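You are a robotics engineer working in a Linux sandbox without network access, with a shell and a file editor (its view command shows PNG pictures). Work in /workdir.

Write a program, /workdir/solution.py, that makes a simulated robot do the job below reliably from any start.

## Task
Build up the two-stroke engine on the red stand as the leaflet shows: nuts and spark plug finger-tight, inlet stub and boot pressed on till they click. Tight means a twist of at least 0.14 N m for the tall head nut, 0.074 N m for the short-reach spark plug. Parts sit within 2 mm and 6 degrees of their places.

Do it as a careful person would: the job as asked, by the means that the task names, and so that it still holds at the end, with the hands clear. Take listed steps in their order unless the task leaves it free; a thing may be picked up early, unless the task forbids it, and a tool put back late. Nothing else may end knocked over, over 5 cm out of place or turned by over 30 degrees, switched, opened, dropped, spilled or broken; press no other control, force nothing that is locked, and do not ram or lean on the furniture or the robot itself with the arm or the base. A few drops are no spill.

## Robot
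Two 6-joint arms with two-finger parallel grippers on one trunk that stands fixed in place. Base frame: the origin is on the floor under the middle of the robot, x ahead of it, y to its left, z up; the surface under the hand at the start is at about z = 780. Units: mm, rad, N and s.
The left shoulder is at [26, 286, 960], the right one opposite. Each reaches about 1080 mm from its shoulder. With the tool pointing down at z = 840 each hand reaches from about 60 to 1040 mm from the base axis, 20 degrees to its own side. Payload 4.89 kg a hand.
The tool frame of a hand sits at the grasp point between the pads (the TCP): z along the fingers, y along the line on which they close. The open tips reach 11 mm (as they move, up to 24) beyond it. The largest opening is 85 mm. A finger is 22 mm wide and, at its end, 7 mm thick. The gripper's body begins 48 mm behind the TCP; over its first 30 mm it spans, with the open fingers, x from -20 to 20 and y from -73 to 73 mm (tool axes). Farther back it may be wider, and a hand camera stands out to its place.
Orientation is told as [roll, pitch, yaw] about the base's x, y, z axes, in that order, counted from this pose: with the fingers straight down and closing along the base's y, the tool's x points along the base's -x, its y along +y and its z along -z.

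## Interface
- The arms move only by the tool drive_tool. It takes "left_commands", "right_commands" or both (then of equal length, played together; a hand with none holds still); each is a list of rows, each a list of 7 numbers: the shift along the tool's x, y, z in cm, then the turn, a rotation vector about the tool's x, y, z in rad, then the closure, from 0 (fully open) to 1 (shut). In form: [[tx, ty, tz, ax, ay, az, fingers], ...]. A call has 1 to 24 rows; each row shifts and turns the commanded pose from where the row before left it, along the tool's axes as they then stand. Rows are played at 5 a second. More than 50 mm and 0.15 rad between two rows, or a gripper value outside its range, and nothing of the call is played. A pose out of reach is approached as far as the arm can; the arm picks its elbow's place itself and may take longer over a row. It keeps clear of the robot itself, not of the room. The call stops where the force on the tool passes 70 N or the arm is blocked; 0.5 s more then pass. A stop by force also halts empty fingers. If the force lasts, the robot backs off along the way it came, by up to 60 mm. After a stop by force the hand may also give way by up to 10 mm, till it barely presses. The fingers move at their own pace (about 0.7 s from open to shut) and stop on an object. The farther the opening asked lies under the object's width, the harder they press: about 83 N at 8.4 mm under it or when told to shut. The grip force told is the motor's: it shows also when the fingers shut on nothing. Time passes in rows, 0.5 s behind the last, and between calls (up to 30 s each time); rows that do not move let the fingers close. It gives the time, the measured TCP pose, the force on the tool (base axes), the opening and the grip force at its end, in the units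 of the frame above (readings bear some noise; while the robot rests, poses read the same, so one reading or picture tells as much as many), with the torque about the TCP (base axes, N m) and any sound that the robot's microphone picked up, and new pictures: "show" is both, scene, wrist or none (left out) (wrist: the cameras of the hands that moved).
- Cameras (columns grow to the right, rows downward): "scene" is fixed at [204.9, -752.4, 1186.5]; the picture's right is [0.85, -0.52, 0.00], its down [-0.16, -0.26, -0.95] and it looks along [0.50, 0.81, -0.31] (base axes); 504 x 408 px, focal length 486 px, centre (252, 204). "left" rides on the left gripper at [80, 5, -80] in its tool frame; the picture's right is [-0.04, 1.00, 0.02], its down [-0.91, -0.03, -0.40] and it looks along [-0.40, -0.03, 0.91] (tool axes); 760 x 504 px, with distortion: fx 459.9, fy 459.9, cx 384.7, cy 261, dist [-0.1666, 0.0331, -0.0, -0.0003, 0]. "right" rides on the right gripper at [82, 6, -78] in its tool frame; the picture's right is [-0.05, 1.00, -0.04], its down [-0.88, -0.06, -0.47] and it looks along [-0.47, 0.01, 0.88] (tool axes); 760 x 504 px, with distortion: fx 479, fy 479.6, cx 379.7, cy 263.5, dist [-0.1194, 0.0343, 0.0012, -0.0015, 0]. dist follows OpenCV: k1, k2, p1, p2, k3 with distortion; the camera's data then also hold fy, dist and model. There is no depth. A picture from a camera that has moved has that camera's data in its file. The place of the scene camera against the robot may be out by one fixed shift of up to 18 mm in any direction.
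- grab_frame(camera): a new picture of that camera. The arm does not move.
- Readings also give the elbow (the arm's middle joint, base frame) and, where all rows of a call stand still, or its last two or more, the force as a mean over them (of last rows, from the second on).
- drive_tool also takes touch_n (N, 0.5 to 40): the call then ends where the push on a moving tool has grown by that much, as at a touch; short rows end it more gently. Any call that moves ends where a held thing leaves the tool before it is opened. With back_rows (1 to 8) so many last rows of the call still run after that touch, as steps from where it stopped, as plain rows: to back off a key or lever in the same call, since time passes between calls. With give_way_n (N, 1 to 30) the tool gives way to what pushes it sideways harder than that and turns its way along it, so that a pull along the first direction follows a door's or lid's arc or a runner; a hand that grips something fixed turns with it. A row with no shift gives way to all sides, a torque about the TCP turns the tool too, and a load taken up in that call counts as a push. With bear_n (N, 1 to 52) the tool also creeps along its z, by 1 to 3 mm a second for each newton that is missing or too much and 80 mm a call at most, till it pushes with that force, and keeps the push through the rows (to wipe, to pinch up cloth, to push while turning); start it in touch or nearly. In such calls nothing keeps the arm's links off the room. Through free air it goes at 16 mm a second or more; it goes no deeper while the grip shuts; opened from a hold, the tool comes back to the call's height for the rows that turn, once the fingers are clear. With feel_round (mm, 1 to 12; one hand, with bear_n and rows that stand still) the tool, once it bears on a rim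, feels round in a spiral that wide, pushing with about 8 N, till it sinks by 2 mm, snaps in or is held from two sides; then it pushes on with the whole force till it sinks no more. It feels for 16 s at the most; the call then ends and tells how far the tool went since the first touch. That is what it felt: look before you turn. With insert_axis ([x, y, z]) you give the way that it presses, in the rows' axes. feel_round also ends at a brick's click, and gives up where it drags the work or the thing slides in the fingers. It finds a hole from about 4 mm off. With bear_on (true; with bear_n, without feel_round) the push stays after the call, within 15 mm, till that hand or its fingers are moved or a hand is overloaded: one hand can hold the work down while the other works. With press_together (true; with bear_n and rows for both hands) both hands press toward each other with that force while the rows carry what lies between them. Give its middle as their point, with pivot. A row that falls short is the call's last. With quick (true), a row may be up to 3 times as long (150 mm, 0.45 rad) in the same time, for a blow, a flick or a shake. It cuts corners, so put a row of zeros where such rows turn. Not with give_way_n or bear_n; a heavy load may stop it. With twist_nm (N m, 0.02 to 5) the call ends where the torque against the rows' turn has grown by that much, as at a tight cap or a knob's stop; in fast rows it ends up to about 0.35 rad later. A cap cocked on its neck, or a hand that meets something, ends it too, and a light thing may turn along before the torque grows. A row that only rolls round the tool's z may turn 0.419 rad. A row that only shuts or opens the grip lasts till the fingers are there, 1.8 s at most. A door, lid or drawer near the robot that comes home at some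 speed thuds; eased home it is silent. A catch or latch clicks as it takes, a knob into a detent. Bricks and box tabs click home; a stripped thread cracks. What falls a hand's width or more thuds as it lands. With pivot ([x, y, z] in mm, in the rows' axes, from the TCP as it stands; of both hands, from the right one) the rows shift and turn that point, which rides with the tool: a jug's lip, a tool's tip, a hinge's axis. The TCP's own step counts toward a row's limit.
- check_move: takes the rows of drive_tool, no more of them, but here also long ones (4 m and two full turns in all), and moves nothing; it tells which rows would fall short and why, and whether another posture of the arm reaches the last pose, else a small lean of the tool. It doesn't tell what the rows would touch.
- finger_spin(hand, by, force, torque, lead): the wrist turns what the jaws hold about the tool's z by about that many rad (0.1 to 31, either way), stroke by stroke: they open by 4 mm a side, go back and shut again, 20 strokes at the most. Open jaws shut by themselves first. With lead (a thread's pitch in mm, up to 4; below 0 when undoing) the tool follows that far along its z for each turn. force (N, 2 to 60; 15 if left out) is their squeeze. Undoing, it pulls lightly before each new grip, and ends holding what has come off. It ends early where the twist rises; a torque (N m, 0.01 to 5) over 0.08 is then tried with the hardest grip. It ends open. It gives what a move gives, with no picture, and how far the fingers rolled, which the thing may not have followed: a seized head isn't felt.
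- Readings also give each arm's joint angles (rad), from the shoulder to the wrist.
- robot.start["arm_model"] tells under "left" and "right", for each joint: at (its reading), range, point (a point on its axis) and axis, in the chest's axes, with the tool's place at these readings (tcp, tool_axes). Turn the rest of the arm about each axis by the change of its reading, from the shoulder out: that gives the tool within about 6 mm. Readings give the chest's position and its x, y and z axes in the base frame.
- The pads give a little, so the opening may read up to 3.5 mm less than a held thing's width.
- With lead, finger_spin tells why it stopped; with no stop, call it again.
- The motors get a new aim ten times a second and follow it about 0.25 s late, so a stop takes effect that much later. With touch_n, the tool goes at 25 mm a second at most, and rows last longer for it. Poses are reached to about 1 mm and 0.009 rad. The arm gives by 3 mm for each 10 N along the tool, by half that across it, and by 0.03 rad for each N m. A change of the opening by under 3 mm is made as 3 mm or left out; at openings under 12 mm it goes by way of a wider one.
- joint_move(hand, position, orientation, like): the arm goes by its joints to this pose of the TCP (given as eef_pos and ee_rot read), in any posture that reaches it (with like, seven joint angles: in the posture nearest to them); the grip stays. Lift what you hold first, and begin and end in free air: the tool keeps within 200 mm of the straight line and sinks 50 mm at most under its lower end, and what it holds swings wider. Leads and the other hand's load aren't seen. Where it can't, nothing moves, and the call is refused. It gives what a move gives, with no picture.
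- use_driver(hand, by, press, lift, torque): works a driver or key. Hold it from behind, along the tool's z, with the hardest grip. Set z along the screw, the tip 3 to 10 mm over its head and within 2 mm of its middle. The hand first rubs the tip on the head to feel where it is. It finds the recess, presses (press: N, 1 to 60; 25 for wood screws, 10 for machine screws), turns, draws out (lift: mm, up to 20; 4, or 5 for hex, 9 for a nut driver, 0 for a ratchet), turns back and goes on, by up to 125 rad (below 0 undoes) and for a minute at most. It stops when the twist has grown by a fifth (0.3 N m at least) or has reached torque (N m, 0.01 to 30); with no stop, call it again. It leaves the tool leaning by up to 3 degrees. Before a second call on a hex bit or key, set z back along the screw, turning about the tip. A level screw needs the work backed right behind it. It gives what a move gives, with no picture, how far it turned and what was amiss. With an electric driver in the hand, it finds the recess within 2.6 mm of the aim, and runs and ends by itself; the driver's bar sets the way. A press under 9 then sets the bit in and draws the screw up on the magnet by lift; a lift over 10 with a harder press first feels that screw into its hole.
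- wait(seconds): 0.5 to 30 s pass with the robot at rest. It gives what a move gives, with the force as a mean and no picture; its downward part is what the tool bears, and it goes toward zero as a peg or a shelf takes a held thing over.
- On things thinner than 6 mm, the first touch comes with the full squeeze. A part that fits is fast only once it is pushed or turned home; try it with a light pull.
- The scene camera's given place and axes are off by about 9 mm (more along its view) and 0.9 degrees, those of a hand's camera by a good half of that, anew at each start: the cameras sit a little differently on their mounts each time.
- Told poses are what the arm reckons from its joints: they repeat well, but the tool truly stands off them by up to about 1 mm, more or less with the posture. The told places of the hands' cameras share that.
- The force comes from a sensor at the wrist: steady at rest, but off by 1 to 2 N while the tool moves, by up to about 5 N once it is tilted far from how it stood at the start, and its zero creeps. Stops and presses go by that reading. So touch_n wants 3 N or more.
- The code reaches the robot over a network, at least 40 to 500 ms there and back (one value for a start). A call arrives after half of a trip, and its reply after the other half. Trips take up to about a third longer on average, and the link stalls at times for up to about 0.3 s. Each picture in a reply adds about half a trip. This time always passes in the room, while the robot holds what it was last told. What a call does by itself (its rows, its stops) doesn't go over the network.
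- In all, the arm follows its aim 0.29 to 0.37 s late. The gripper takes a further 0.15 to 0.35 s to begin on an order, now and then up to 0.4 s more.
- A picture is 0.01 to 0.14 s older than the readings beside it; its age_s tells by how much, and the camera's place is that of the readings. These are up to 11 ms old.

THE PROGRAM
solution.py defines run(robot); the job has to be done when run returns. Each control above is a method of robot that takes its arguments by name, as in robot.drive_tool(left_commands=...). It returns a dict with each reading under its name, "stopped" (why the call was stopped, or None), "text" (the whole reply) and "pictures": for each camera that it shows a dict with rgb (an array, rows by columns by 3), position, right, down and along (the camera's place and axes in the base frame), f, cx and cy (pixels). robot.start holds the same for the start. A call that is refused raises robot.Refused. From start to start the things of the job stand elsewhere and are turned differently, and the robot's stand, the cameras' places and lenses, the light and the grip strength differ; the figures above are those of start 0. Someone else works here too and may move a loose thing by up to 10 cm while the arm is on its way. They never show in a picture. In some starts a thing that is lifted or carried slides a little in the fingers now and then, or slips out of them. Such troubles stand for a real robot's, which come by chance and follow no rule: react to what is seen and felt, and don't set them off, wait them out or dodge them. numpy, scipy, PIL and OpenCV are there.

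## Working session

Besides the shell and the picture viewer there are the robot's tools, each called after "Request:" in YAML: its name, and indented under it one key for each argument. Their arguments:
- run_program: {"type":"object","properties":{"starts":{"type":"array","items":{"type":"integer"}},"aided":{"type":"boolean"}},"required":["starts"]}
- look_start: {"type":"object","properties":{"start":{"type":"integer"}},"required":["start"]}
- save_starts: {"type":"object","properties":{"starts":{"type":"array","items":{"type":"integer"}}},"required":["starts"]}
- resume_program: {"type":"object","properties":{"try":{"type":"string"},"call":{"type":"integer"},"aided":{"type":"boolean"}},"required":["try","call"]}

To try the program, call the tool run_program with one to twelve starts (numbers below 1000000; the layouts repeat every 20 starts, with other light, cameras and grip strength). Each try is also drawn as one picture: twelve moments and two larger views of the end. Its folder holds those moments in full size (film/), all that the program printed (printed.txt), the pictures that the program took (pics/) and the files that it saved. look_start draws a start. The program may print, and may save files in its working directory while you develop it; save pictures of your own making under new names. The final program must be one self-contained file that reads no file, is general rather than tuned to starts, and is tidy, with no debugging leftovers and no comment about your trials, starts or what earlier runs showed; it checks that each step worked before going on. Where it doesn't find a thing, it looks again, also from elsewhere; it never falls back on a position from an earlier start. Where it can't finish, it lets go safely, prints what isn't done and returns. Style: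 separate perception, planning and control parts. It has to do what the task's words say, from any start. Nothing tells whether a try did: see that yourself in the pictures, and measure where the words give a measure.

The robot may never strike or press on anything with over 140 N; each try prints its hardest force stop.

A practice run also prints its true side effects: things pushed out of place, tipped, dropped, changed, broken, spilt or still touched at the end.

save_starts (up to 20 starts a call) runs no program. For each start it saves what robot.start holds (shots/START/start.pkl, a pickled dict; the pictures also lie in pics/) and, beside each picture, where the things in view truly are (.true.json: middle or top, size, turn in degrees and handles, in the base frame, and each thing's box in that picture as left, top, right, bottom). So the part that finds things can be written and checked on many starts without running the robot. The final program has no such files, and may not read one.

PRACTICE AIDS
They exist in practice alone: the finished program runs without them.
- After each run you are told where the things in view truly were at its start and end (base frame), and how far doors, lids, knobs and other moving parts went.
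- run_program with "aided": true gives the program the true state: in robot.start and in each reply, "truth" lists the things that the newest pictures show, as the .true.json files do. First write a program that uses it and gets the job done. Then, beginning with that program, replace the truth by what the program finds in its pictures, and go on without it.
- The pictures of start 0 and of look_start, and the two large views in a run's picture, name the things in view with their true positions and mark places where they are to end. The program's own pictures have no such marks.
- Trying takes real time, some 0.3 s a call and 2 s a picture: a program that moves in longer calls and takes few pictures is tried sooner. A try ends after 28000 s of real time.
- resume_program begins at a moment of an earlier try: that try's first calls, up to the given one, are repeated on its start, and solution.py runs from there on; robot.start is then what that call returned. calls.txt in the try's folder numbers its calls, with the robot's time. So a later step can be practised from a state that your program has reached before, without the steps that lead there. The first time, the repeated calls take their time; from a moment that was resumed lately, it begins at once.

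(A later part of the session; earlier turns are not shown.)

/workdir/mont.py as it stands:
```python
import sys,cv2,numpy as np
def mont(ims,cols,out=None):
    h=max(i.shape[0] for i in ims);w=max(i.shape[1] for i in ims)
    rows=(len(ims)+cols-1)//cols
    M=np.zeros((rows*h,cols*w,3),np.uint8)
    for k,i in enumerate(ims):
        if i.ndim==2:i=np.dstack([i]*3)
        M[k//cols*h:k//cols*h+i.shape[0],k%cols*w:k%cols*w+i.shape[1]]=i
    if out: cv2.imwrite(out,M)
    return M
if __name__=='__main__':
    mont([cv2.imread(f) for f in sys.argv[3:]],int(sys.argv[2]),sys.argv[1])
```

View /workdir/v/a.png

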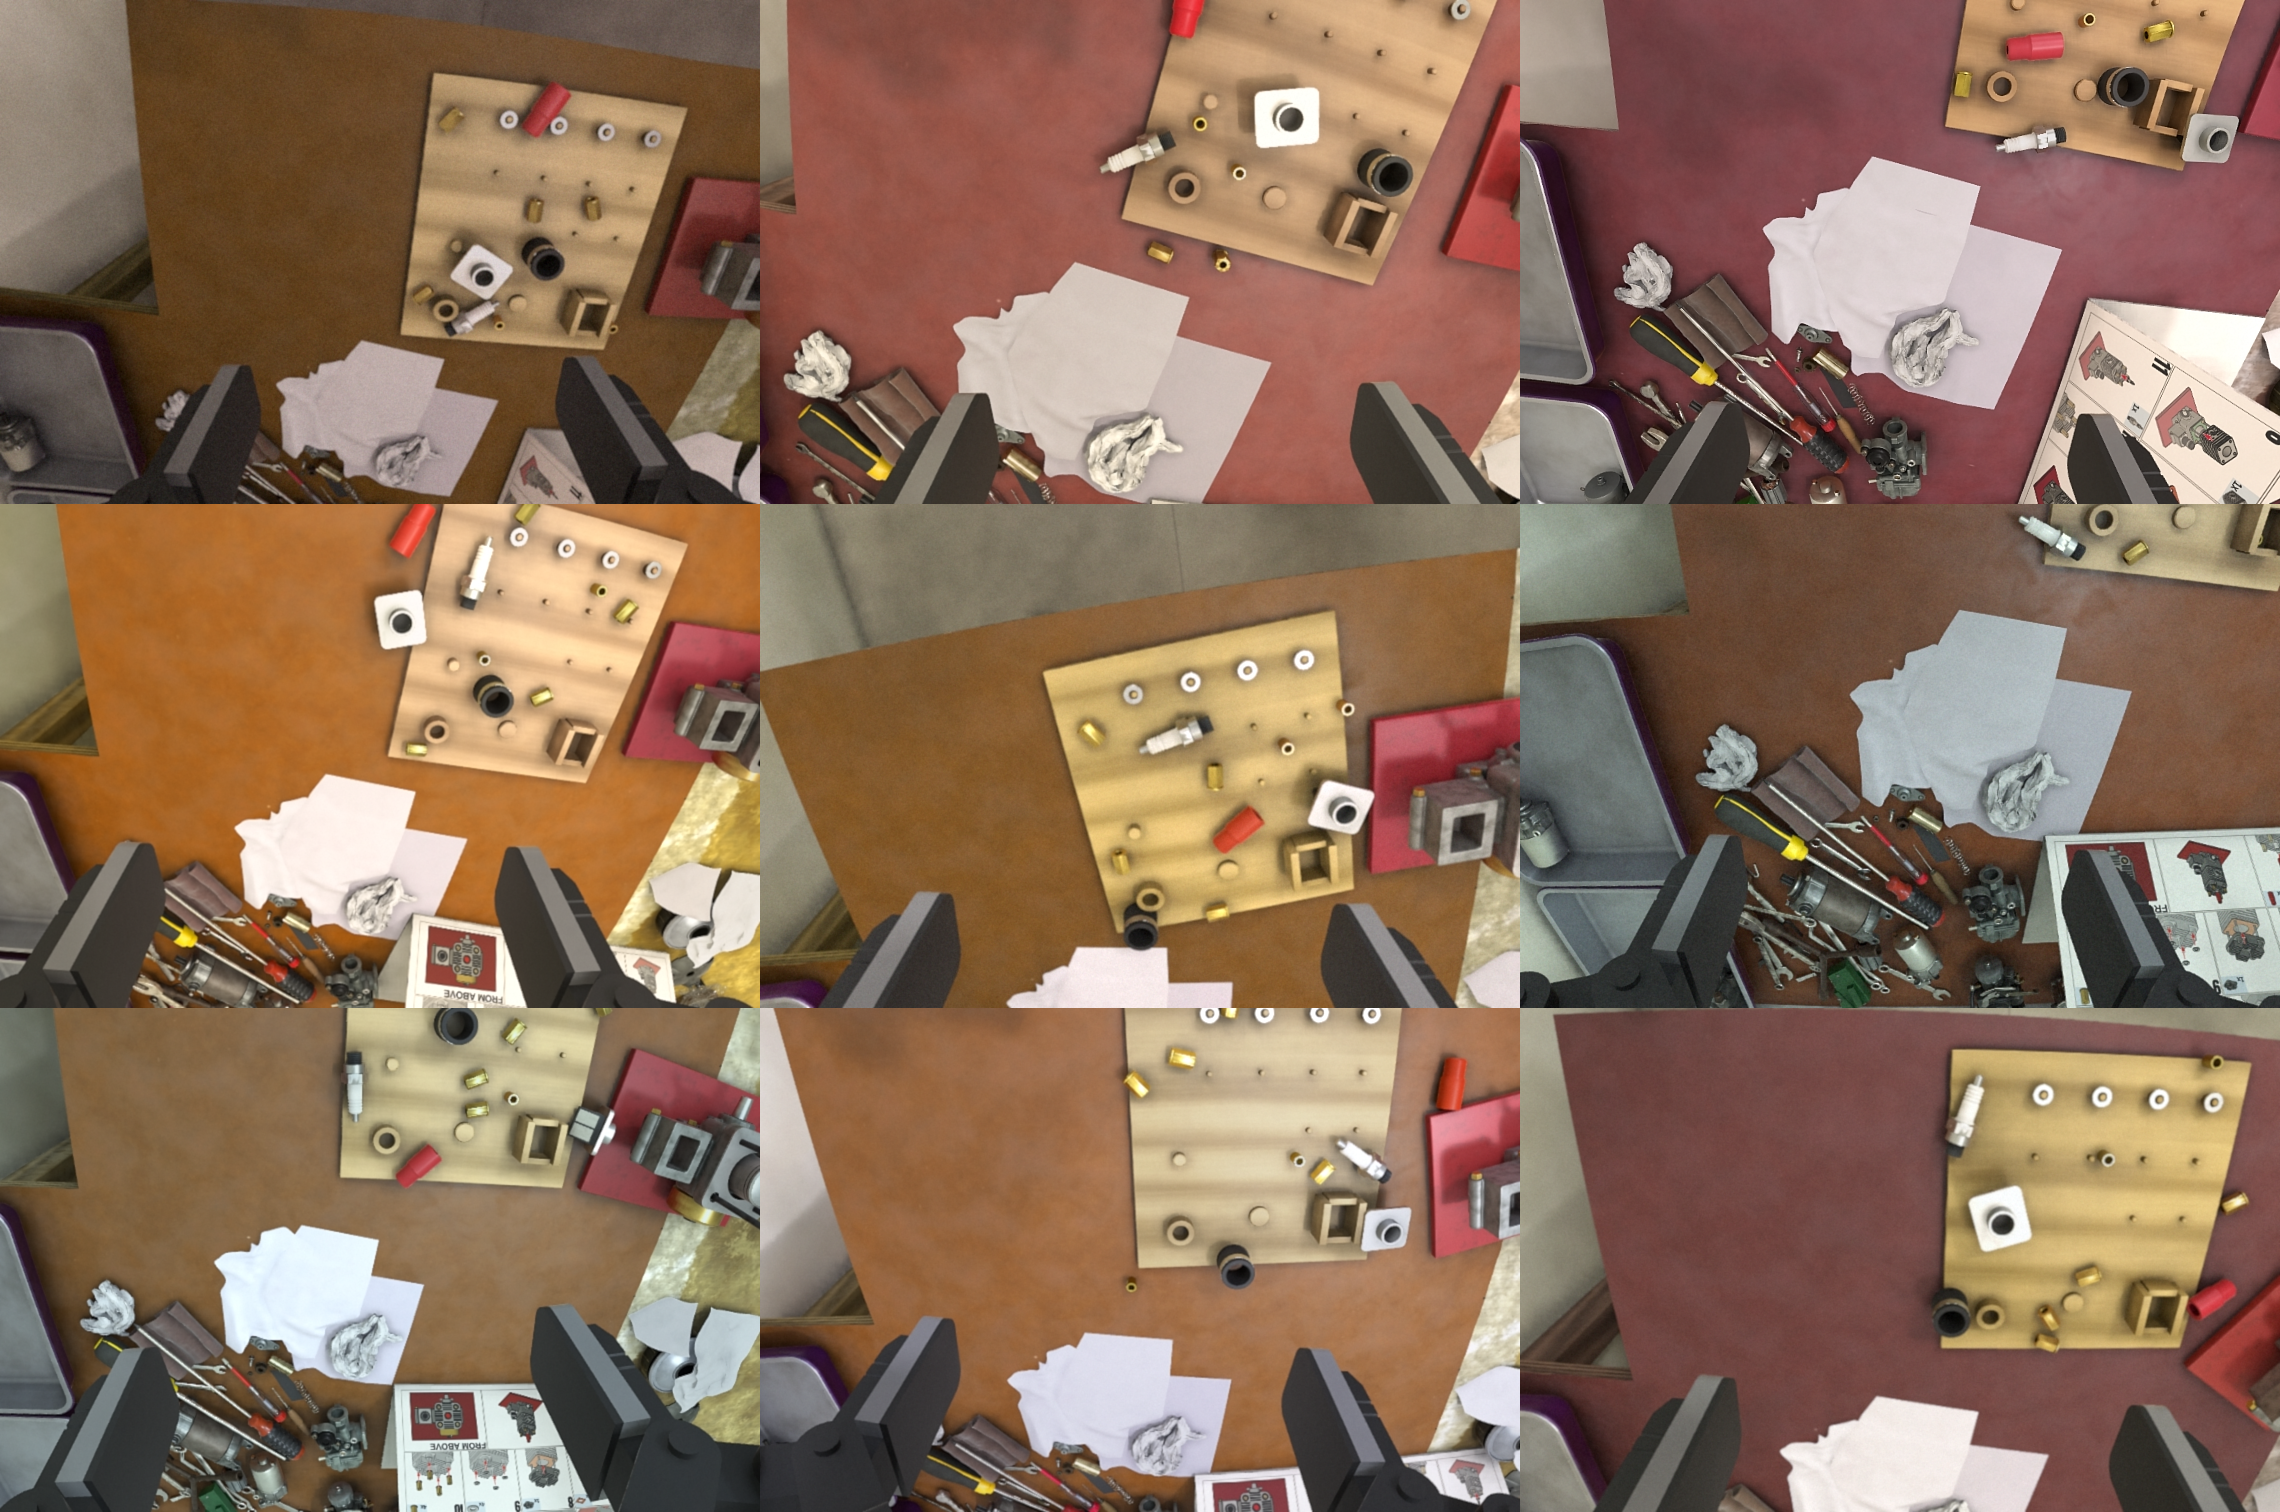

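View /workdir/v/b.png

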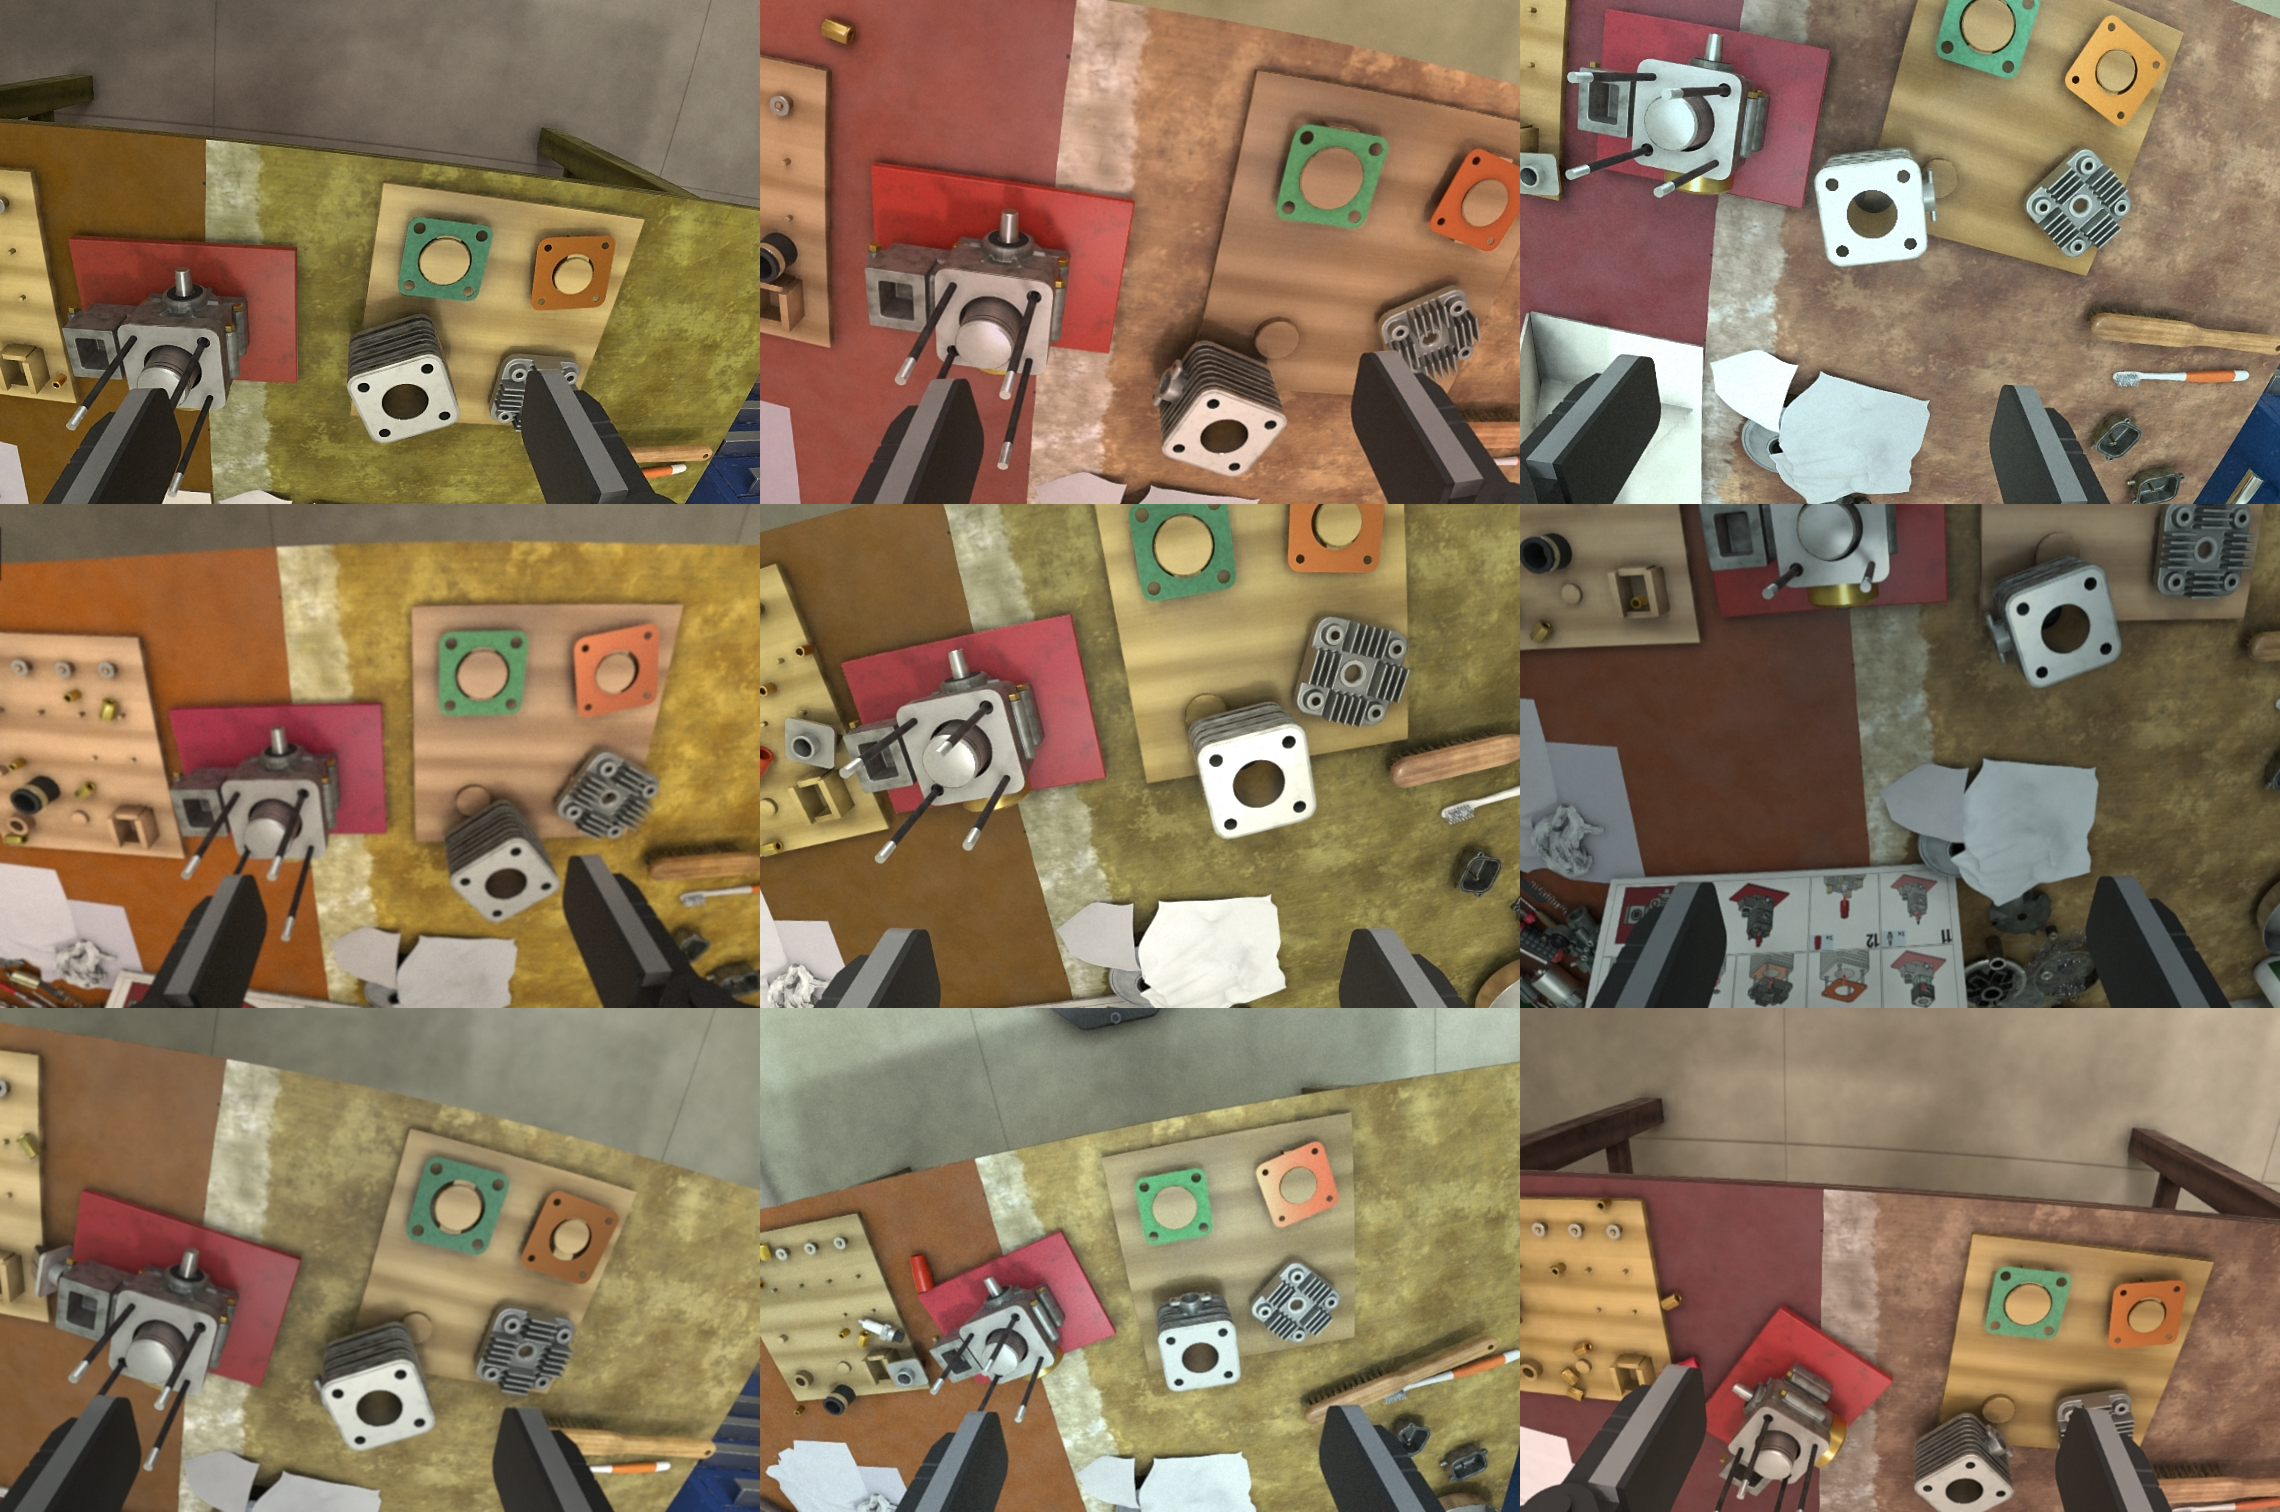

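Request:
save_starts:
  starts: [20,29,30,32,40,49,50,1010,1009,500012]

```text
shots/20: start.pkl, pics/000_scene.true.json, pics/000_right.true.json, pics/000_left.true.json
shots/29: start.pkl, pics/000_scene.true.json, pics/000_right.true.json, pics/000_left.true.json
shots/30: start.pkl, pics/000_scene.true.json, pics/000_right.true.json, pics/000_left.true.json
shots/32: start.pkl, pics/000_scene.true.json, pics/000_right.true.json, pics/000_left.true.json
shots/40: start.pkl, pics/000_scene.true.json, pics/000_right.true.json, pics/000_left.true.json
shots/49: start.pkl, pics/000_scene.true.json, pics/000_right.true.json, pics/000_left.true.json
shots/50: start.pkl, pics/000_scene.true.json, pics/000_right.true.json, pics/000_left.true.json
shots/1010: start.pkl, pics/000_scene.true.json, pics/000_right.true.json, pics/000_left.true.json
shots/1009: start.pkl, pics/000_scene.true.json, pics/000_right.true.json, pics/000_left.true.json
shots/500012: start.pkl, pics/000_scene.true.json, pics/000_right.true.json, pics/000_left.true.json
```

```bash
cd /workdir; cat > tab2.py <<'E'
import json,pickle,collections
for s in [0,20,40,9,29,49,1009,10,30,50,1010,12,32,500012]:
    d=json.load(open(f'shots/{s}/pics/000_scene.true.json'))
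    print(s,' | '.join(f"{t['name'][:6]}:{','.join(str(int(x)) for x in t['centre'])} y{t.get('yaw')} t{t.get('tilt')} {t.get('size',[0])[0]}" for t in d['things'] if t['name'][:4] in('reed','finn','holl','rubb')))
    d=pickle.load(open(f'shots/{s}/start.pkl','rb'));print('    ',d['left_eef_pos'],d['right_eef_pos'],d['pictures']['scene']['position'],[(round(d['pictures'][c]['f'])) for c in ('left','right')])
E
python3 tab2.py
```

```text
0 reed v:718,-296,807 y49.0 t0 38.0 | finned:694,203,827 y115.0 t0 79.0 | hollow:523,-208,795 y-127.0 t0 9.0 | hollow:731,-113,795 y-176.0 t0 9.0 | rubber:614,-338,795 y27.0 t0 29.0
     [536.9, 161.0, 1141.1] [564.5, -417.0, 1160.1] [ 204.9 -752.4 1186.5] [460, 479]
20 reed v:718,-296,807 y49.0 t0 38.0 | finned:694,203,827 y115.0 t0 79.0 | hollow:523,-208,795 y-127.0 t0 9.0 | hollow:731,-113,795 y-176.0 t0 9.0 | rubber:614,-338,795 y27.0 t0 29.0
     [470.6, 58.3, 1140.6] [587.2, -389.7, 1167.0] [ 152.  -706.1 1217.9] [511, 471]
40 reed v:718,-296,807 y49.0 t0 38.0 | finned:694,203,827 y115.0 t0 79.0 | hollow:523,-208,795 y-127.0 t0 9.0 | hollow:731,-113,795 y-176.0 t0 9.0 | rubber:614,-338,795 y27.0 t0 29.0
     [540.9, 148.4, 1168.8] [488.7, -273.4, 1178.6] [ 387.8 -720.3 1438.7] [499, 472]
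9 reed v:343,-225,807 y154.0 t0 39.0 | finned:550,289,826 y22.0 t0 82.0 | hollow:538,-67,794 y-12.0 t0 10.0 | hollow:442,-107,794 y149.0 t0 10.0 | rubber:491,-140,803 y94.0 t0 30.0
     [536.3, 163.6, 1183.0] [618.6, -357.7, 1119.6] [  92.1 -728.5 1243.8] [518, 481]
29 reed v:343,-225,807 y154.0 t0 39.0 | finned:550,289,826 y22.0 t0 82.0 | hollow:538,-67,794 y-12.0 t0 10.0 | hollow:442,-107,794 y149.0 t0 10.0 | rubber:491,-140,803 y94.0 t0 30.0
     [544.0, 134.8, 1159.6] [546.5, -330.6, 1076.9] [ 177.6 -371.7 1725.6] [532, 488]
49 reed v:343,-225,807 y154.0 t0 39.0 | finned:550,289,826 y22.0 t0 82.0 | hollow:538,-67,794 y-12.0 t0 10.0 | hollow:442,-107,794 y149.0 t0 10.0 | rubber:491,-140,803 y94.0 t0 30.0
     [537.7, 158.2, 1156.9] [656.0, -327.1, 1111.6] [ 172.1 -709.5 1344.4] [461, 432]
1009 reed v:343,-225,807 y154.0 t0 39.0 | finned:550,289,826 y22.0 t0 82.0 | hollow:538,-67,794 y-12.0 t0 10.0 | hollow:442,-107,794 y149.0 t0 10.0 | rubber:491,-140,803 y94.0 t0 30.0
     [540.7, 147.6, 1104.6] [609.7, -264.6, 1081.8] [ 202.9 -755.2 1221.7] [467, 518]
10 reed v:640,-91,797 y69.0 t74 42.0 | finned:740,236,828 y22.0 t0 89.0 | hollow:606,-180,794 y-77.0 t0 11.0 | rubber:534,-237,804 y154.0 t0 33.0
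     [523.7, 198.9, 1153.1] [577.7, -346.6, 1191.6] [ 264.5 -328.3 1745.3] [496, 496]
30 reed v:640,-95,797 y75.0 t77 42.0 | finned:740,236,828 y22.0 t0 89.0 | hollow:606,-180,794 y-77.0 t0 11.0 | hollow:466,-302,794 y-93.0 t0 11.0 | rubber:534,-237,804 y154.0 t0 33.0
     [540.3, 148.7, 1122.3] [547.9, -347.0, 1188.2] [ 342.6 -686.5 1458. ] [514, 464]
50 reed v:641,-91,796 y73.0 t73 42.0 | finned:740,236,828 y22.0 t0 89.0 | hollow:606,-180,794 y-77.0 t0 11.0 | rubber:534,-237,804 y154.0 t0 33.0
     [573.5, 154.6, 1121.4] [599.6, -249.2, 1117.0] [ 257.6  708.8 1515.8] [501, 548]
1010 reed v:640,-94,797 y75.0 t76 42.0 | finned:740,236,828 y22.0 t0 89.0 | hollow:606,-180,794 y-77.0 t0 11.0 | hollow:466,-302,794 y-93.0 t0 11.0 | rubber:534,-237,804 y154.0 t0 33.0
     [562.4, 218.0, 1125.8] [500.5, -251.2, 1120.9] [ 102.3 -624.4 1312.9] [453, 470]
12 reed v:687,-346,809 y112.0 t0 38.0 | finned:800,169,828 y-134.0 t0 79.0 | hollow:563,-209,797 y110.0 t0 9.0 | hollow:639,-272,797 y-112.0 t0 9.0 | rubber:775,-371,805 y-118.0 t0 29.0
     [468.8, 68.6, 1154.7] [639.5, -408.7, 1090.4] [ 163.5 -668.3 1286.9] [526, 516]
32 reed v:687,-346,809 y112.0 t0 38.0 | finned:800,169,828 y-134.0 t0 79.0 | hollow:563,-209,797 y110.0 t0 9.0 | hollow:639,-272,797 y-112.0 t0 9.0 | rubber:775,-371,805 y-118.0 t0 29.0
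     [467.1, 80.6, 1150.4] [580.5, -365.5, 1176.7] [ 634.4 -783.1 1471.4] [505, 486]
500012 reed v:687,-346,809 y112.0 t0 38.0 | finned:800,169,828 y-134.0 t0 79.0 | hollow:563,-209,797 y110.0 t0 9.0 | hollow:640,-271,797 y-112.0 t0 9.0 | rubber:775,-371,805 y-118.0 t0 29.0
     [545.4, 129.8, 1140.8] [519.0, -357.1, 1144.8] [ 708.2 -774.7 1492.3] [455, 564]
```

```bash
cd /workdir; mkdir -p dev; cat > dev/base.py <<'E'
import numpy as np, cv2, pickle, json
from scipy.spatial.transform import Rotation as Rot
R0=np.diag([-1.,1.,-1.])
def unit(v):
    v=np.asarray(v,float); return v/np.linalg.norm(v)
def rv(v): return Rot.from_rotvec(v).as_matrix()
def rz(a): return rv([0,0,a])
def down(yaw): return rz(yaw)@R0
class H:
    def __init__(s,robot,side):
        s.r=robot; s.side=side; s.last=robot.start; s.g=1-s.last[side+'_width']/85.
        s.g=min(max(s.g,0),1)
        pic=robot.start['pictures'].get(side) if robot.start.get('pictures') else None
        if pic is None: pic=s.snap()
        p,R=s.pose()
        s.cR=R.T@np.array([pic['right'],pic['down'],pic['along']]).T; s.cp=R.T@(np.array(pic['position'])-p)
    def pose(s):
        return np.array(s.last[s.side+'_eef_pos'],float), Rot.from_euler('xyz',s.last[s.side+'_ee_rot']).as_matrix()@R0
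    def rows(s,p1,R1,step=45,rstep=0.14,p=None,R=None):
        if p is None: p,R=s.pose()
        if R1 is None: R1=R
        w=Rot.from_matrix(R.T@R1).as_rotvec(); d=np.asarray(p1,float)-p
        n=int(max(1,np.ceil(np.linalg.norm(d)/step),np.ceil(np.linalg.norm(w)/rstep)))
        out=[]
        for i in range(n):
            out.append([*map(float,(R@rv(w*i/n)).T@d/n/10),*map(float,w/n),float(s.g)])
        return out
    def drive(s,rows,**kw):
        for i in range(0,len(rows),24):
            s.last=s.r.drive_tool(**{s.side+'_commands':rows[i:i+24]},**kw)
            if s.last['stopped']: print('STOP',s.last['stopped']); break
        return s.last
    def go(s,p,R=None,step=45,rstep=0.14,**kw):
        return s.drive(s.rows(p,R,step,rstep),**kw)
    def grip(s,w):
        s.g=float(np.clip(1-w/85.,0,1)); return s.drive([[0,0,0,0,0,0,s.g]])
    def snap(s,cam=None):
        s.fr=s.r.grab_frame(camera=cam or s.side); return s.fr['pictures'][cam or s.side]
    def look(s,target,R,dist):
        c=np.asarray(target,float)-R@s.cR@unit([0,-0.15,1])*dist
        s.go(c-R@s.cp,R); return s.snap()
    def show(s,t=''):
        L=s.last;d=s.side
        print(t,L['time_s'],L[d+'_eef_pos'],L[d+'_ee_rot'],'F',L[d+'_force'],'T',L[d+'_wrist_torque'],'w',L[d+'_width'],L[d+'_finger_force'],L['stopped'])
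E
python3 - <<'E'
import json,numpy as np
c=json.load(open('/workdir/shots/0/pics/000_scene.json'))
def hit(u,v,z):
    d=np.array(c['along'])+np.array(c['right'])*(u-c['cx'])/c['f']+np.array(c['down'])*(v-c['cy'])/c['f'];p=np.array(c['position']);return p+d*(z-p[2])/d[2]
print(hit(328,219,780),hit(479,265,780),hit(229,225,850))
E
cat > dev/e1.py <<'E'
def run(robot):
    import time
    L=H(robot,'left');R=H(robot,'right')
    r=R.go([600,-300,1200],down(0)); print(r['text']); print(r.keys()); R.show()
    R.snap(); print(R.fr.keys()); print(R.fr['text']); print(R.fr.get('truth'))
    L.go([450,350,1150],down(0)); L.show()
    tilt=lambda a: rv([0,-a,0])
    for y in (-100,-200,-300):
        R.look([1000,y,900],tilt(0.5)@down(0),260); R.show()
    R.look([1000,-200,900],tilt(0.5)@down(0),400); R.show()
    R.go([600,-300,1150],down(0))
    for yaw in (0,0.8,1.6):
        R.look([640,0,870],down(yaw),250); R.show()
        print(R.fr.get('truth'))
    R.go([600,-400,1150],down(0))
    for t in ([694,203,850],[610,332,820],[505,196,805],[492,323,805]):
        L.look(t,down(0),190); L.show()
    L.look([694,203,830],down(-1.2)@rv([0,-0.5,0]),220); L.show()
    L.look([610,332,820],down(-1.2)@rv([0,-0.5,0]),220); L.show()
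    L.go([450,350,1150],down(0)); L.show()
E
cat dev/base.py dev/e1.py > solution.py
```

```text
[965.39393728 120.03752754 780.        ] [1042.41605469 -243.82358965  780.        ] [643.29746465  45.80722158 850.        ]
```

```bash
cd /workdir; sed -i 's/for y in (-100,-200,-300)/for y in (60,-50,-170)/; s/\[1000,y,900\]/[1060,y,890]/; s/\[1000,-200,900\]/[1060,-50,890]/' dev/e1.py; cat dev/base.py dev/e1.py > solution.py
```

```text
(no output)
```

Request:
run_program:
  starts: [0]
  aided: true

```text
start 0: the program ran to its end; ended at 37 s after 32 calls; force stops 0; side effects: none; picture: runs/003_start0/film.png
truly, at the start (base frame, mm): reed valve block middle [718.0, -296.0, 807.0], turned 49.0 degrees; green base gasket middle [505.0, 196.0, 805.0], turned -84.0 degrees; finned cylinder barrel middle [694.0, 203.0, 827.0], turned 115.0 degrees; copper head gasket middle [492.0, 323.0, 805.0], turned -73.0 degrees; cylinder head middle [610.0, 332.0, 812.0], turned -160.0 degrees; hollow dowel middle [523.0, -208.0, 795.0], turned -127.0 degrees; head washer middle [541.0, -138.0, 798.0], turned 108.0 degrees; hollow dowel middle [731.0, -113.0, 795.0], turned -176.0 degrees; head washer middle [544.0, -180.0, 798.0], turned 67.0 degrees; head washer middle [547.0, -222.0, 798.0], turned 98.0 degrees; head washer middle [549.0, -262.0, 798.0], turned 91.0 degrees; rubber inlet stub middle [614.0, -338.0, 795.0], turned 27.0 degrees; tall head nut middle [668.0, -314.0, 794.0], turned -6.0 degrees; tall head nut middle [607.0, -119.0, 795.0], turned -170.0 degrees; tall head nut middle [754.0, -249.0, 795.0], turned -152.0 degrees; tall head nut middle [665.0, -173.0, 795.0], turned -114.0 degrees
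truly, at the end (base frame, mm): reed valve block middle [718.0, -296.0, 807.0], turned 49.0 degrees; green base gasket middle [505.0, 196.0, 805.0], turned -84.0 degrees; finned cylinder barrel middle [694.0, 203.0, 827.0], turned 115.0 degrees; copper head gasket middle [492.0, 323.0, 805.0], turned -73.0 degrees; cylinder head middle [610.0, 332.0, 812.0], turned -160.0 degrees; hollow dowel middle [523.0, -208.0, 795.0], turned -127.0 degrees; head washer middle [541.0, -138.0, 798.0], turned 108.0 degrees; head washer middle [544.0, -180.0, 798.0], turned 67.0 degrees; head washer middle [547.0, -222.0, 798.0], turned 98.0 degrees; head washer middle [549.0, -262.0, 798.0], turned 91.0 degrees; rubber inlet stub middle [614.0, -338.0, 795.0], turned 27.0 degrees; tall head nut middle [668.0, -314.0, 794.0], turned -6.0 degrees; tall head nut middle [607.0, -119.0, 795.0], turned -170.0 degrees; tall head nut middle [754.0, -249.0, 795.0], turned -152.0 degrees; tall head nut middle [665.0, -173.0, 795.0], turned -114.0 degrees; short-reach spark plug middle [555.0, -322.0, 798.0], turned 47.0 degrees
805.0, 805.0]}, {'name': 'cylinder head', 'centre': [610.0, 332.0, 812.0], 'size': [79.0, 79.0, 23.0], 'yaw': -160.0, 'tilt': 0, 'foot_top_z': [800.0, 823.0]}, {'name': 'hollow dowel', 'centre': [523.0, -208.0, 795.0], 'size': [9.0, 9.0, 13.0], 'yaw': -127.0, 'tilt': 0, 'foot_top_z': [788.0, 802.0]}, {'name': 'head washer', 'centre': [541.0, -138.0, 798.0], 'size': [14.0, 14.0, 2.0], 'yaw': 108.0, 'tilt': 0, 'foot_top_z': [797.0, 798.0]}, {'name': 'hollow dowel', 'centre': [731.0, -113.0, 795.0], 'size': [9.0, 9.0, 13.0], 'yaw': -176.0, 'tilt': 0, 'foot_top_z': [788.0, 802.0]}, {'name': 'head washer', 'centre': [544.0, -180.0, 798.0], 'size': [14.0, 14.0, 2.0], 'yaw':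 67.0, 'tilt': 0, 'foot_top_z': [797.0, 798.0]}, {'name': 'head washer', 'centre': [547.0, -222.0, 798.0], 'size': [14.0, 14.0, 2.0], 'yaw': 98.0, 'tilt': 0, 'foot_top_z': [797.0, 798.0]}, {'name': 'head washer', 'centre': [549.0, -262.0, 798.0], 'size': [14.0, 14.0, 2.0], 'yaw': 91.0, 'tilt': 0, 'foot_top_z': [797.0, 798.0]}, {'name': 'rubber inlet stub', 'centre': [614.0, -338.0, 795.0], 'size': [29.0, 29.0, 30.0], 'yaw': 27.0, 'tilt': 0, 'foot_top_z': [780.0, 810.0]}, {'name': 'tall head nut', 'centre': [668.0, -314.0, 794.0], 'size': [13.0, 13.0, 19.0], 'yaw': -6.0, 'tilt': 95, 'foot_top_z': [785.0, 804.0]}, {'name': 'tall head nut', 'centre': [607.0, -119.0, 795.0], 'size': [13.0, 13.0, 19.0], 'yaw': -170.0, 'tilt': 93, 'foot_top_z': [785.0, 804.0]}, {'name': 'tall head nut', 'centre': [754.0, -249.0, 795.0], 'size': [13.0, 13.0, 19.0], 'yaw': -152.0, 'tilt': 93, 'foot_top_z': [785.0, 804.0]}, {'name': 'tall head nut', 'centre': [665.0, -173.0, 795.0], 'size': [13.0, 13.0, 19.0], 'yaw': -114.0, 'tilt': 93, 'foot_top_z': [785.0, 804.0]}]
 25.3 [724.4, 204.3, 951.4] [0.0, 0.002, -0.001] F [-0.2, 0.1, 0.2] T [-0.02, -0.03, -0.01] w 85.3 0.2 None
 26.9 [640.2, 332.3, 923.3] [-0.003, -0.002, -0.002] F [-0.3, -0.1, 0.2] T [0.03, -0.04, -0.01] w 85.3 0.0 None
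 28.5 [536.3, 195.9, 906.8] [0.012, -0.002, 0.007] F [-0.2, 0.1, 1.1] T [-0.01, -0.01, 0.0] w 85.3 0.1 None
 29.9 [523.4, 323.7, 907.5] [-0.007, 0.003, -0.003] F [-0.8, -0.3, 0.5] T [0.03, -0.12, 0.0] w 85.3 0.1 None
 32.7 [679.5, 243.4, 955.9] [0.003, -0.499, -1.201] F [-0.5, -1.6, -0.9] T [0.1, -0.12, 0.1] w 85.3 0.1 None
 34.5 [595.2, 372.2, 946.7] [0.003, -0.501, -1.197] F [-0.1, -1.2, 0.0] T [0.13, -0.05, 0.07] w 85.3 0.0 None
 37.3 [451.0, 351.6, 1151.4] [0.005, 0.005, -0.004] F [0.1, -0.5, -0.4] T [0.06, 0.01, -0.02] w 85.3 0.1 None
```

```bash
cd /workdir; ls runs/003_start0 runs/003_start0/pics; cut -c1-400 runs/003_start0/printed.txt | head -70; head -20 runs/003_start0/calls.txt | cut -c1-200
```

```text
runs/003_start0:
calls.txt
film
film.png
pics
printed.txt
solution.py

runs/003_start0/pics:
000_left.json
000_left.png
000_right.json
000_right.png
000_scene.json
000_scene.png
002_right.json
002_right.png
006_right.json
006_right.png
008_right.json
008_right.png
010_right.json
010_right.png
012_right.json
012_right.png
016_right.json
016_right.png
018_right.json
018_right.png
021_right.json
021_right.png
025_left.json
025_left.png
027_left.json
027_left.png
029_left.json
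029_left.png
031_left.json
031_left.png
034_left.json
034_left.png
036_left.json
036_left.png
time_s: 1.5
left_eef_pos: [536.9, 161.1, 1141.0]
left_ee_rot: [0.0, 0.0, 0.0]
left_force: [-0.3, 0.2, 0.3]
left_wrist_torque: [-0.02, -0.04, 0.01]
left_width: 85.3
left_finger_force: 0.1
left_joint angles: [0.248, 0.079, 0.0, 1.492, 1.573, 1.571, 0.246]
left_elbow: [90.9, 404.8, 1384.1]
right_eef_pos: [599.8, -299.5, 1199.6]
right_ee_rot: [-0.002, 0.002, 0.0]
right_force: [0.4, 0.1, 0.1]
right_wrist_torque: [-0.02, 0.05, 0.02]
right_width: 85.3
right_finger_force: 0.1
right_joint angles: [-0.024, 0.117, 0.0, 1.302, 1.417, 1.573, -0.024]
right_elbow: [110.0, -414.1, 1381.9]
right joints allow a turn about the tool's z of: [2.967, -2.967]
chest position: [0.0, 0.0, 960.1]
chest axes: [[1.0, 0.0001, 0.0], [-0.0001, 1.0, 0.0], [0.0, 0.0, 1.0]]
dict_keys(['stopped', 'text', 'time_s', 'left_eef_pos', 'left_ee_rot', 'left_force', 'left_wrist_torque', 'left_width', 'left_finger_force', 'left_joint angles', 'left_elbow', 'right_eef_pos', 'right_ee_rot', 'right_force', 'right_wrist_torque', 'right_width', 'right_finger_force', 'right_joint angles', 'right_elbow', "right joints allow a turn about the tool's z of", 'chest position', 'chest axes
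 1.5 [599.8, -299.5, 1199.6] [-0.002, 0.002, 0.0] F [0.4, 0.1, 0.1] T [-0.02, 0.05, 0.02] w 85.3 0.1 None
dict_keys(['stopped', 'text', 'taken', 'truth', 'pictures'])
taken
[{'name': 'reed valve block', 'centre': [718.0, -296.0, 807.0], 'size': [38.0, 43.0, 38.0], 'yaw': 49.0, 'tilt': 0, 'foot_top_z': [788.0, 826.0]}, {'name': 'green base gasket', 'centre': [505.0, 196.0, 805.0], 'size': [72.0, 72.0, 1.0], 'yaw': -84.0, 'tilt': 0, 'foot_top_z': [804.0, 806.0]}, {'name': 'finned cylinder barrel', 'centre': [694.0, 203.0, 827.0], 'size': [79.0, 92.0, 75.0], 'yaw': 115.
 3.3 [449.9, 349.8, 1150.3] [-0.004, -0.002, -0.002] F [-0.1, -0.3, -0.2] T [0.06, 0.02, 0.0] w 85.3 0.1 None
 6.2 [926.1, 4.5, 1054.0] [0.005, -0.442, 0.004] F [0.4, 0.2, 0.6] T [-0.05, 0.04, 0.02] w 85.3 0.1 None
 7.4 [973.9, -61.9, 1035.6] [0.003, -0.499, -0.004] F [0.2, 0.6, 0.8] T [-0.1, 0.04, -0.01] w 85.3 0.0 None
 8.9 [974.3, -181.3, 1035.2] [-0.005, -0.502, 0.002] F [0.4, 0.7, 0.9] T [-0.13, 0.09, -0.03] w 85.3 0.0 None
 10.7 [869.8, -64.4, 1126.9] [0.0, -0.501, -0.002] F [0.2, 0.5, 1.2] T [-0.07, 0.05, -0.02] w 85.3 0.0 None
 15.5 [639.0, -11.3, 1026.3] [-0.009, 0.005, -0.005] F [-0.2, -0.1, 0.4] T [0.01, -0.02, 0.02] w 85.3 0.0 None
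[{'name': 'reed valve block', 'centre': [718.0, -296.0, 807.0], 'size': [38.0, 43.0, 38.0], 'yaw': 49.0, 'tilt': 0, 'foot_top_z': [788.0, 826.0]}, {'name': 'green base gasket', 'centre': [505.0, 196.0, 805.0], 'size': [72.0, 72.0, 1.0], 'yaw': -84.0, 'tilt': 0, 'foot_top_z': [804.0, 806.0]}, {'name': 'finned cylinder barrel', 'centre': [694.0, 203.0, 827.0], 'size': [79.0, 92.0, 75.0], 'yaw': 115.
 17.5 [645.4, -10.0, 1028.4] [0.002, 0.0, 0.805] F [-0.3, -0.1, -0.1] T [0.01, -0.04, 0.0] w 85.3 0.0 None
[{'name': 'reed valve block', 'centre': [718.0, -296.0, 807.0], 'size': [38.0, 43.0, 38.0], 'yaw': 49.0, 'tilt': 0, 'foot_top_z': [788.0, 826.0]}, {'name': 'green base gasket', 'centre': [505.0, 196.0, 805.0], 'size': [72.0, 72.0, 1.0], 'yaw': -84.0, 'tilt': 0, 'foot_top_z': [804.0, 806.0]}, {'name': 'finned cylinder barrel', 'centre': [694.0, 203.0, 827.0], 'size': [79.0, 92.0, 75.0], 'yaw': 115.
 19.5 [650.8, -2.0, 1028.5] [-0.003, 0.002, 1.599] F [-0.1, -0.2, -0.2] T [0.03, -0.02, 0.01] w 85.3 0.1 None
[{'name': 'reed valve block', 'centre': [718.0, -296.0, 807.0], 'size': [38.0, 43.0, 38.0], 'yaw': 49.0, 'tilt': 0, 'foot_top_z': [788.0, 826.0]}, {'name': 'green base gasket', 'centre': [505.0, 196.0, 805.0], 'size': [72.0, 72.0, 1.0], 'yaw': -84.0, 'tilt': 0, 'foot_top_z': [804.0, 806.0]}, {'name': 'finned cylinder barrel', 'centre': [694.0, 203.0, 827.0], 'size': [79.0, 92.0, 75.0], 'yaw': 115.
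 25.3 [724.4, 204.3, 951.4] [0.0, 0.002, -0.001] F [-0.2, 0.1, 0.2] T [-0.02, -0.03, -0.01] w 85.3 0.2 None
 26.9 [640.2, 332.3, 923.3] [-0.003, -0.002, -0.002] F [-0.3, -0.1, 0.2] T [0.03, -0.04, -0.01] w 85.3 0.0 None
 28.5 [536.3, 195.9, 906.8] [0.012, -0.002, 0.007] F [-0.2, 0.1, 1.1] T [-0.01, -0.01, 0.0] w 85.3 0.1 None
 29.9 [523.4, 323.7, 907.5] [-0.007, 0.003, -0.003] F [-0.8, -0.3, 0.5] T [0.03, -0.12, 0.0] w 85.3 0.1 None
 32.7 [679.5, 243.4, 955.9] [0.003, -0.499, -1.201] F [-0.5, -1.6, -0.9] T [0.1, -0.12, 0.1] w 85.3 0.1 None
 34.5 [595.2, 372.2, 946.7] [0.003, -0.501, -1.197] F [-0.1, -1.2, 0.0] T [0.13, -0.05, 0.07] w 85.3 0.0 None
 37.3 [451.0, 351.6, 1151.4] [0.005, 0.005, -0.004] F [0.1, -0.5, -0.4] T [0.06, 0.01, -0.02] w 85.3 0.1 None
1 1.5 s drive_tool
2 1.5 s grab_frame
3 3.3 s drive_tool
4 6.2 s drive_tool
5 6.3 s grab_frame
6 7.4 s drive_tool
7 7.5 s grab_frame
8 8.9 s drive_tool
9 9.0 s grab_frame
10 10.7 s drive_tool
11 10.8 s grab_frame
12 13.1 s drive_tool
13 15.5 s drive_tool
14 15.5 s grab_frame
15 17.5 s drive_tool
16 17.5 s grab_frame
17 19.5 s drive_tool
18 19.5 s grab_frame
19 22.7 s drive_tool
20 25.3 s drive_tool
```

```bash
cd /workdir; python3 - <<'E'
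import cv2
from mont import mont
d='runs/003_start0/pics/'
mont([cv2.imread(d+f'{k:03d}_right.png')[::-1,::-1] for k in (6,8,10,12)],2,'v/a.png')
mont([cv2.imread(d+f) for f in ('016_right.png','021_right.png','025_left.png','027_left.png','029_left.png','031_left.png','034_left.png','036_left.png')],2,'v/b.png')
E
```

```text
(no output)
```

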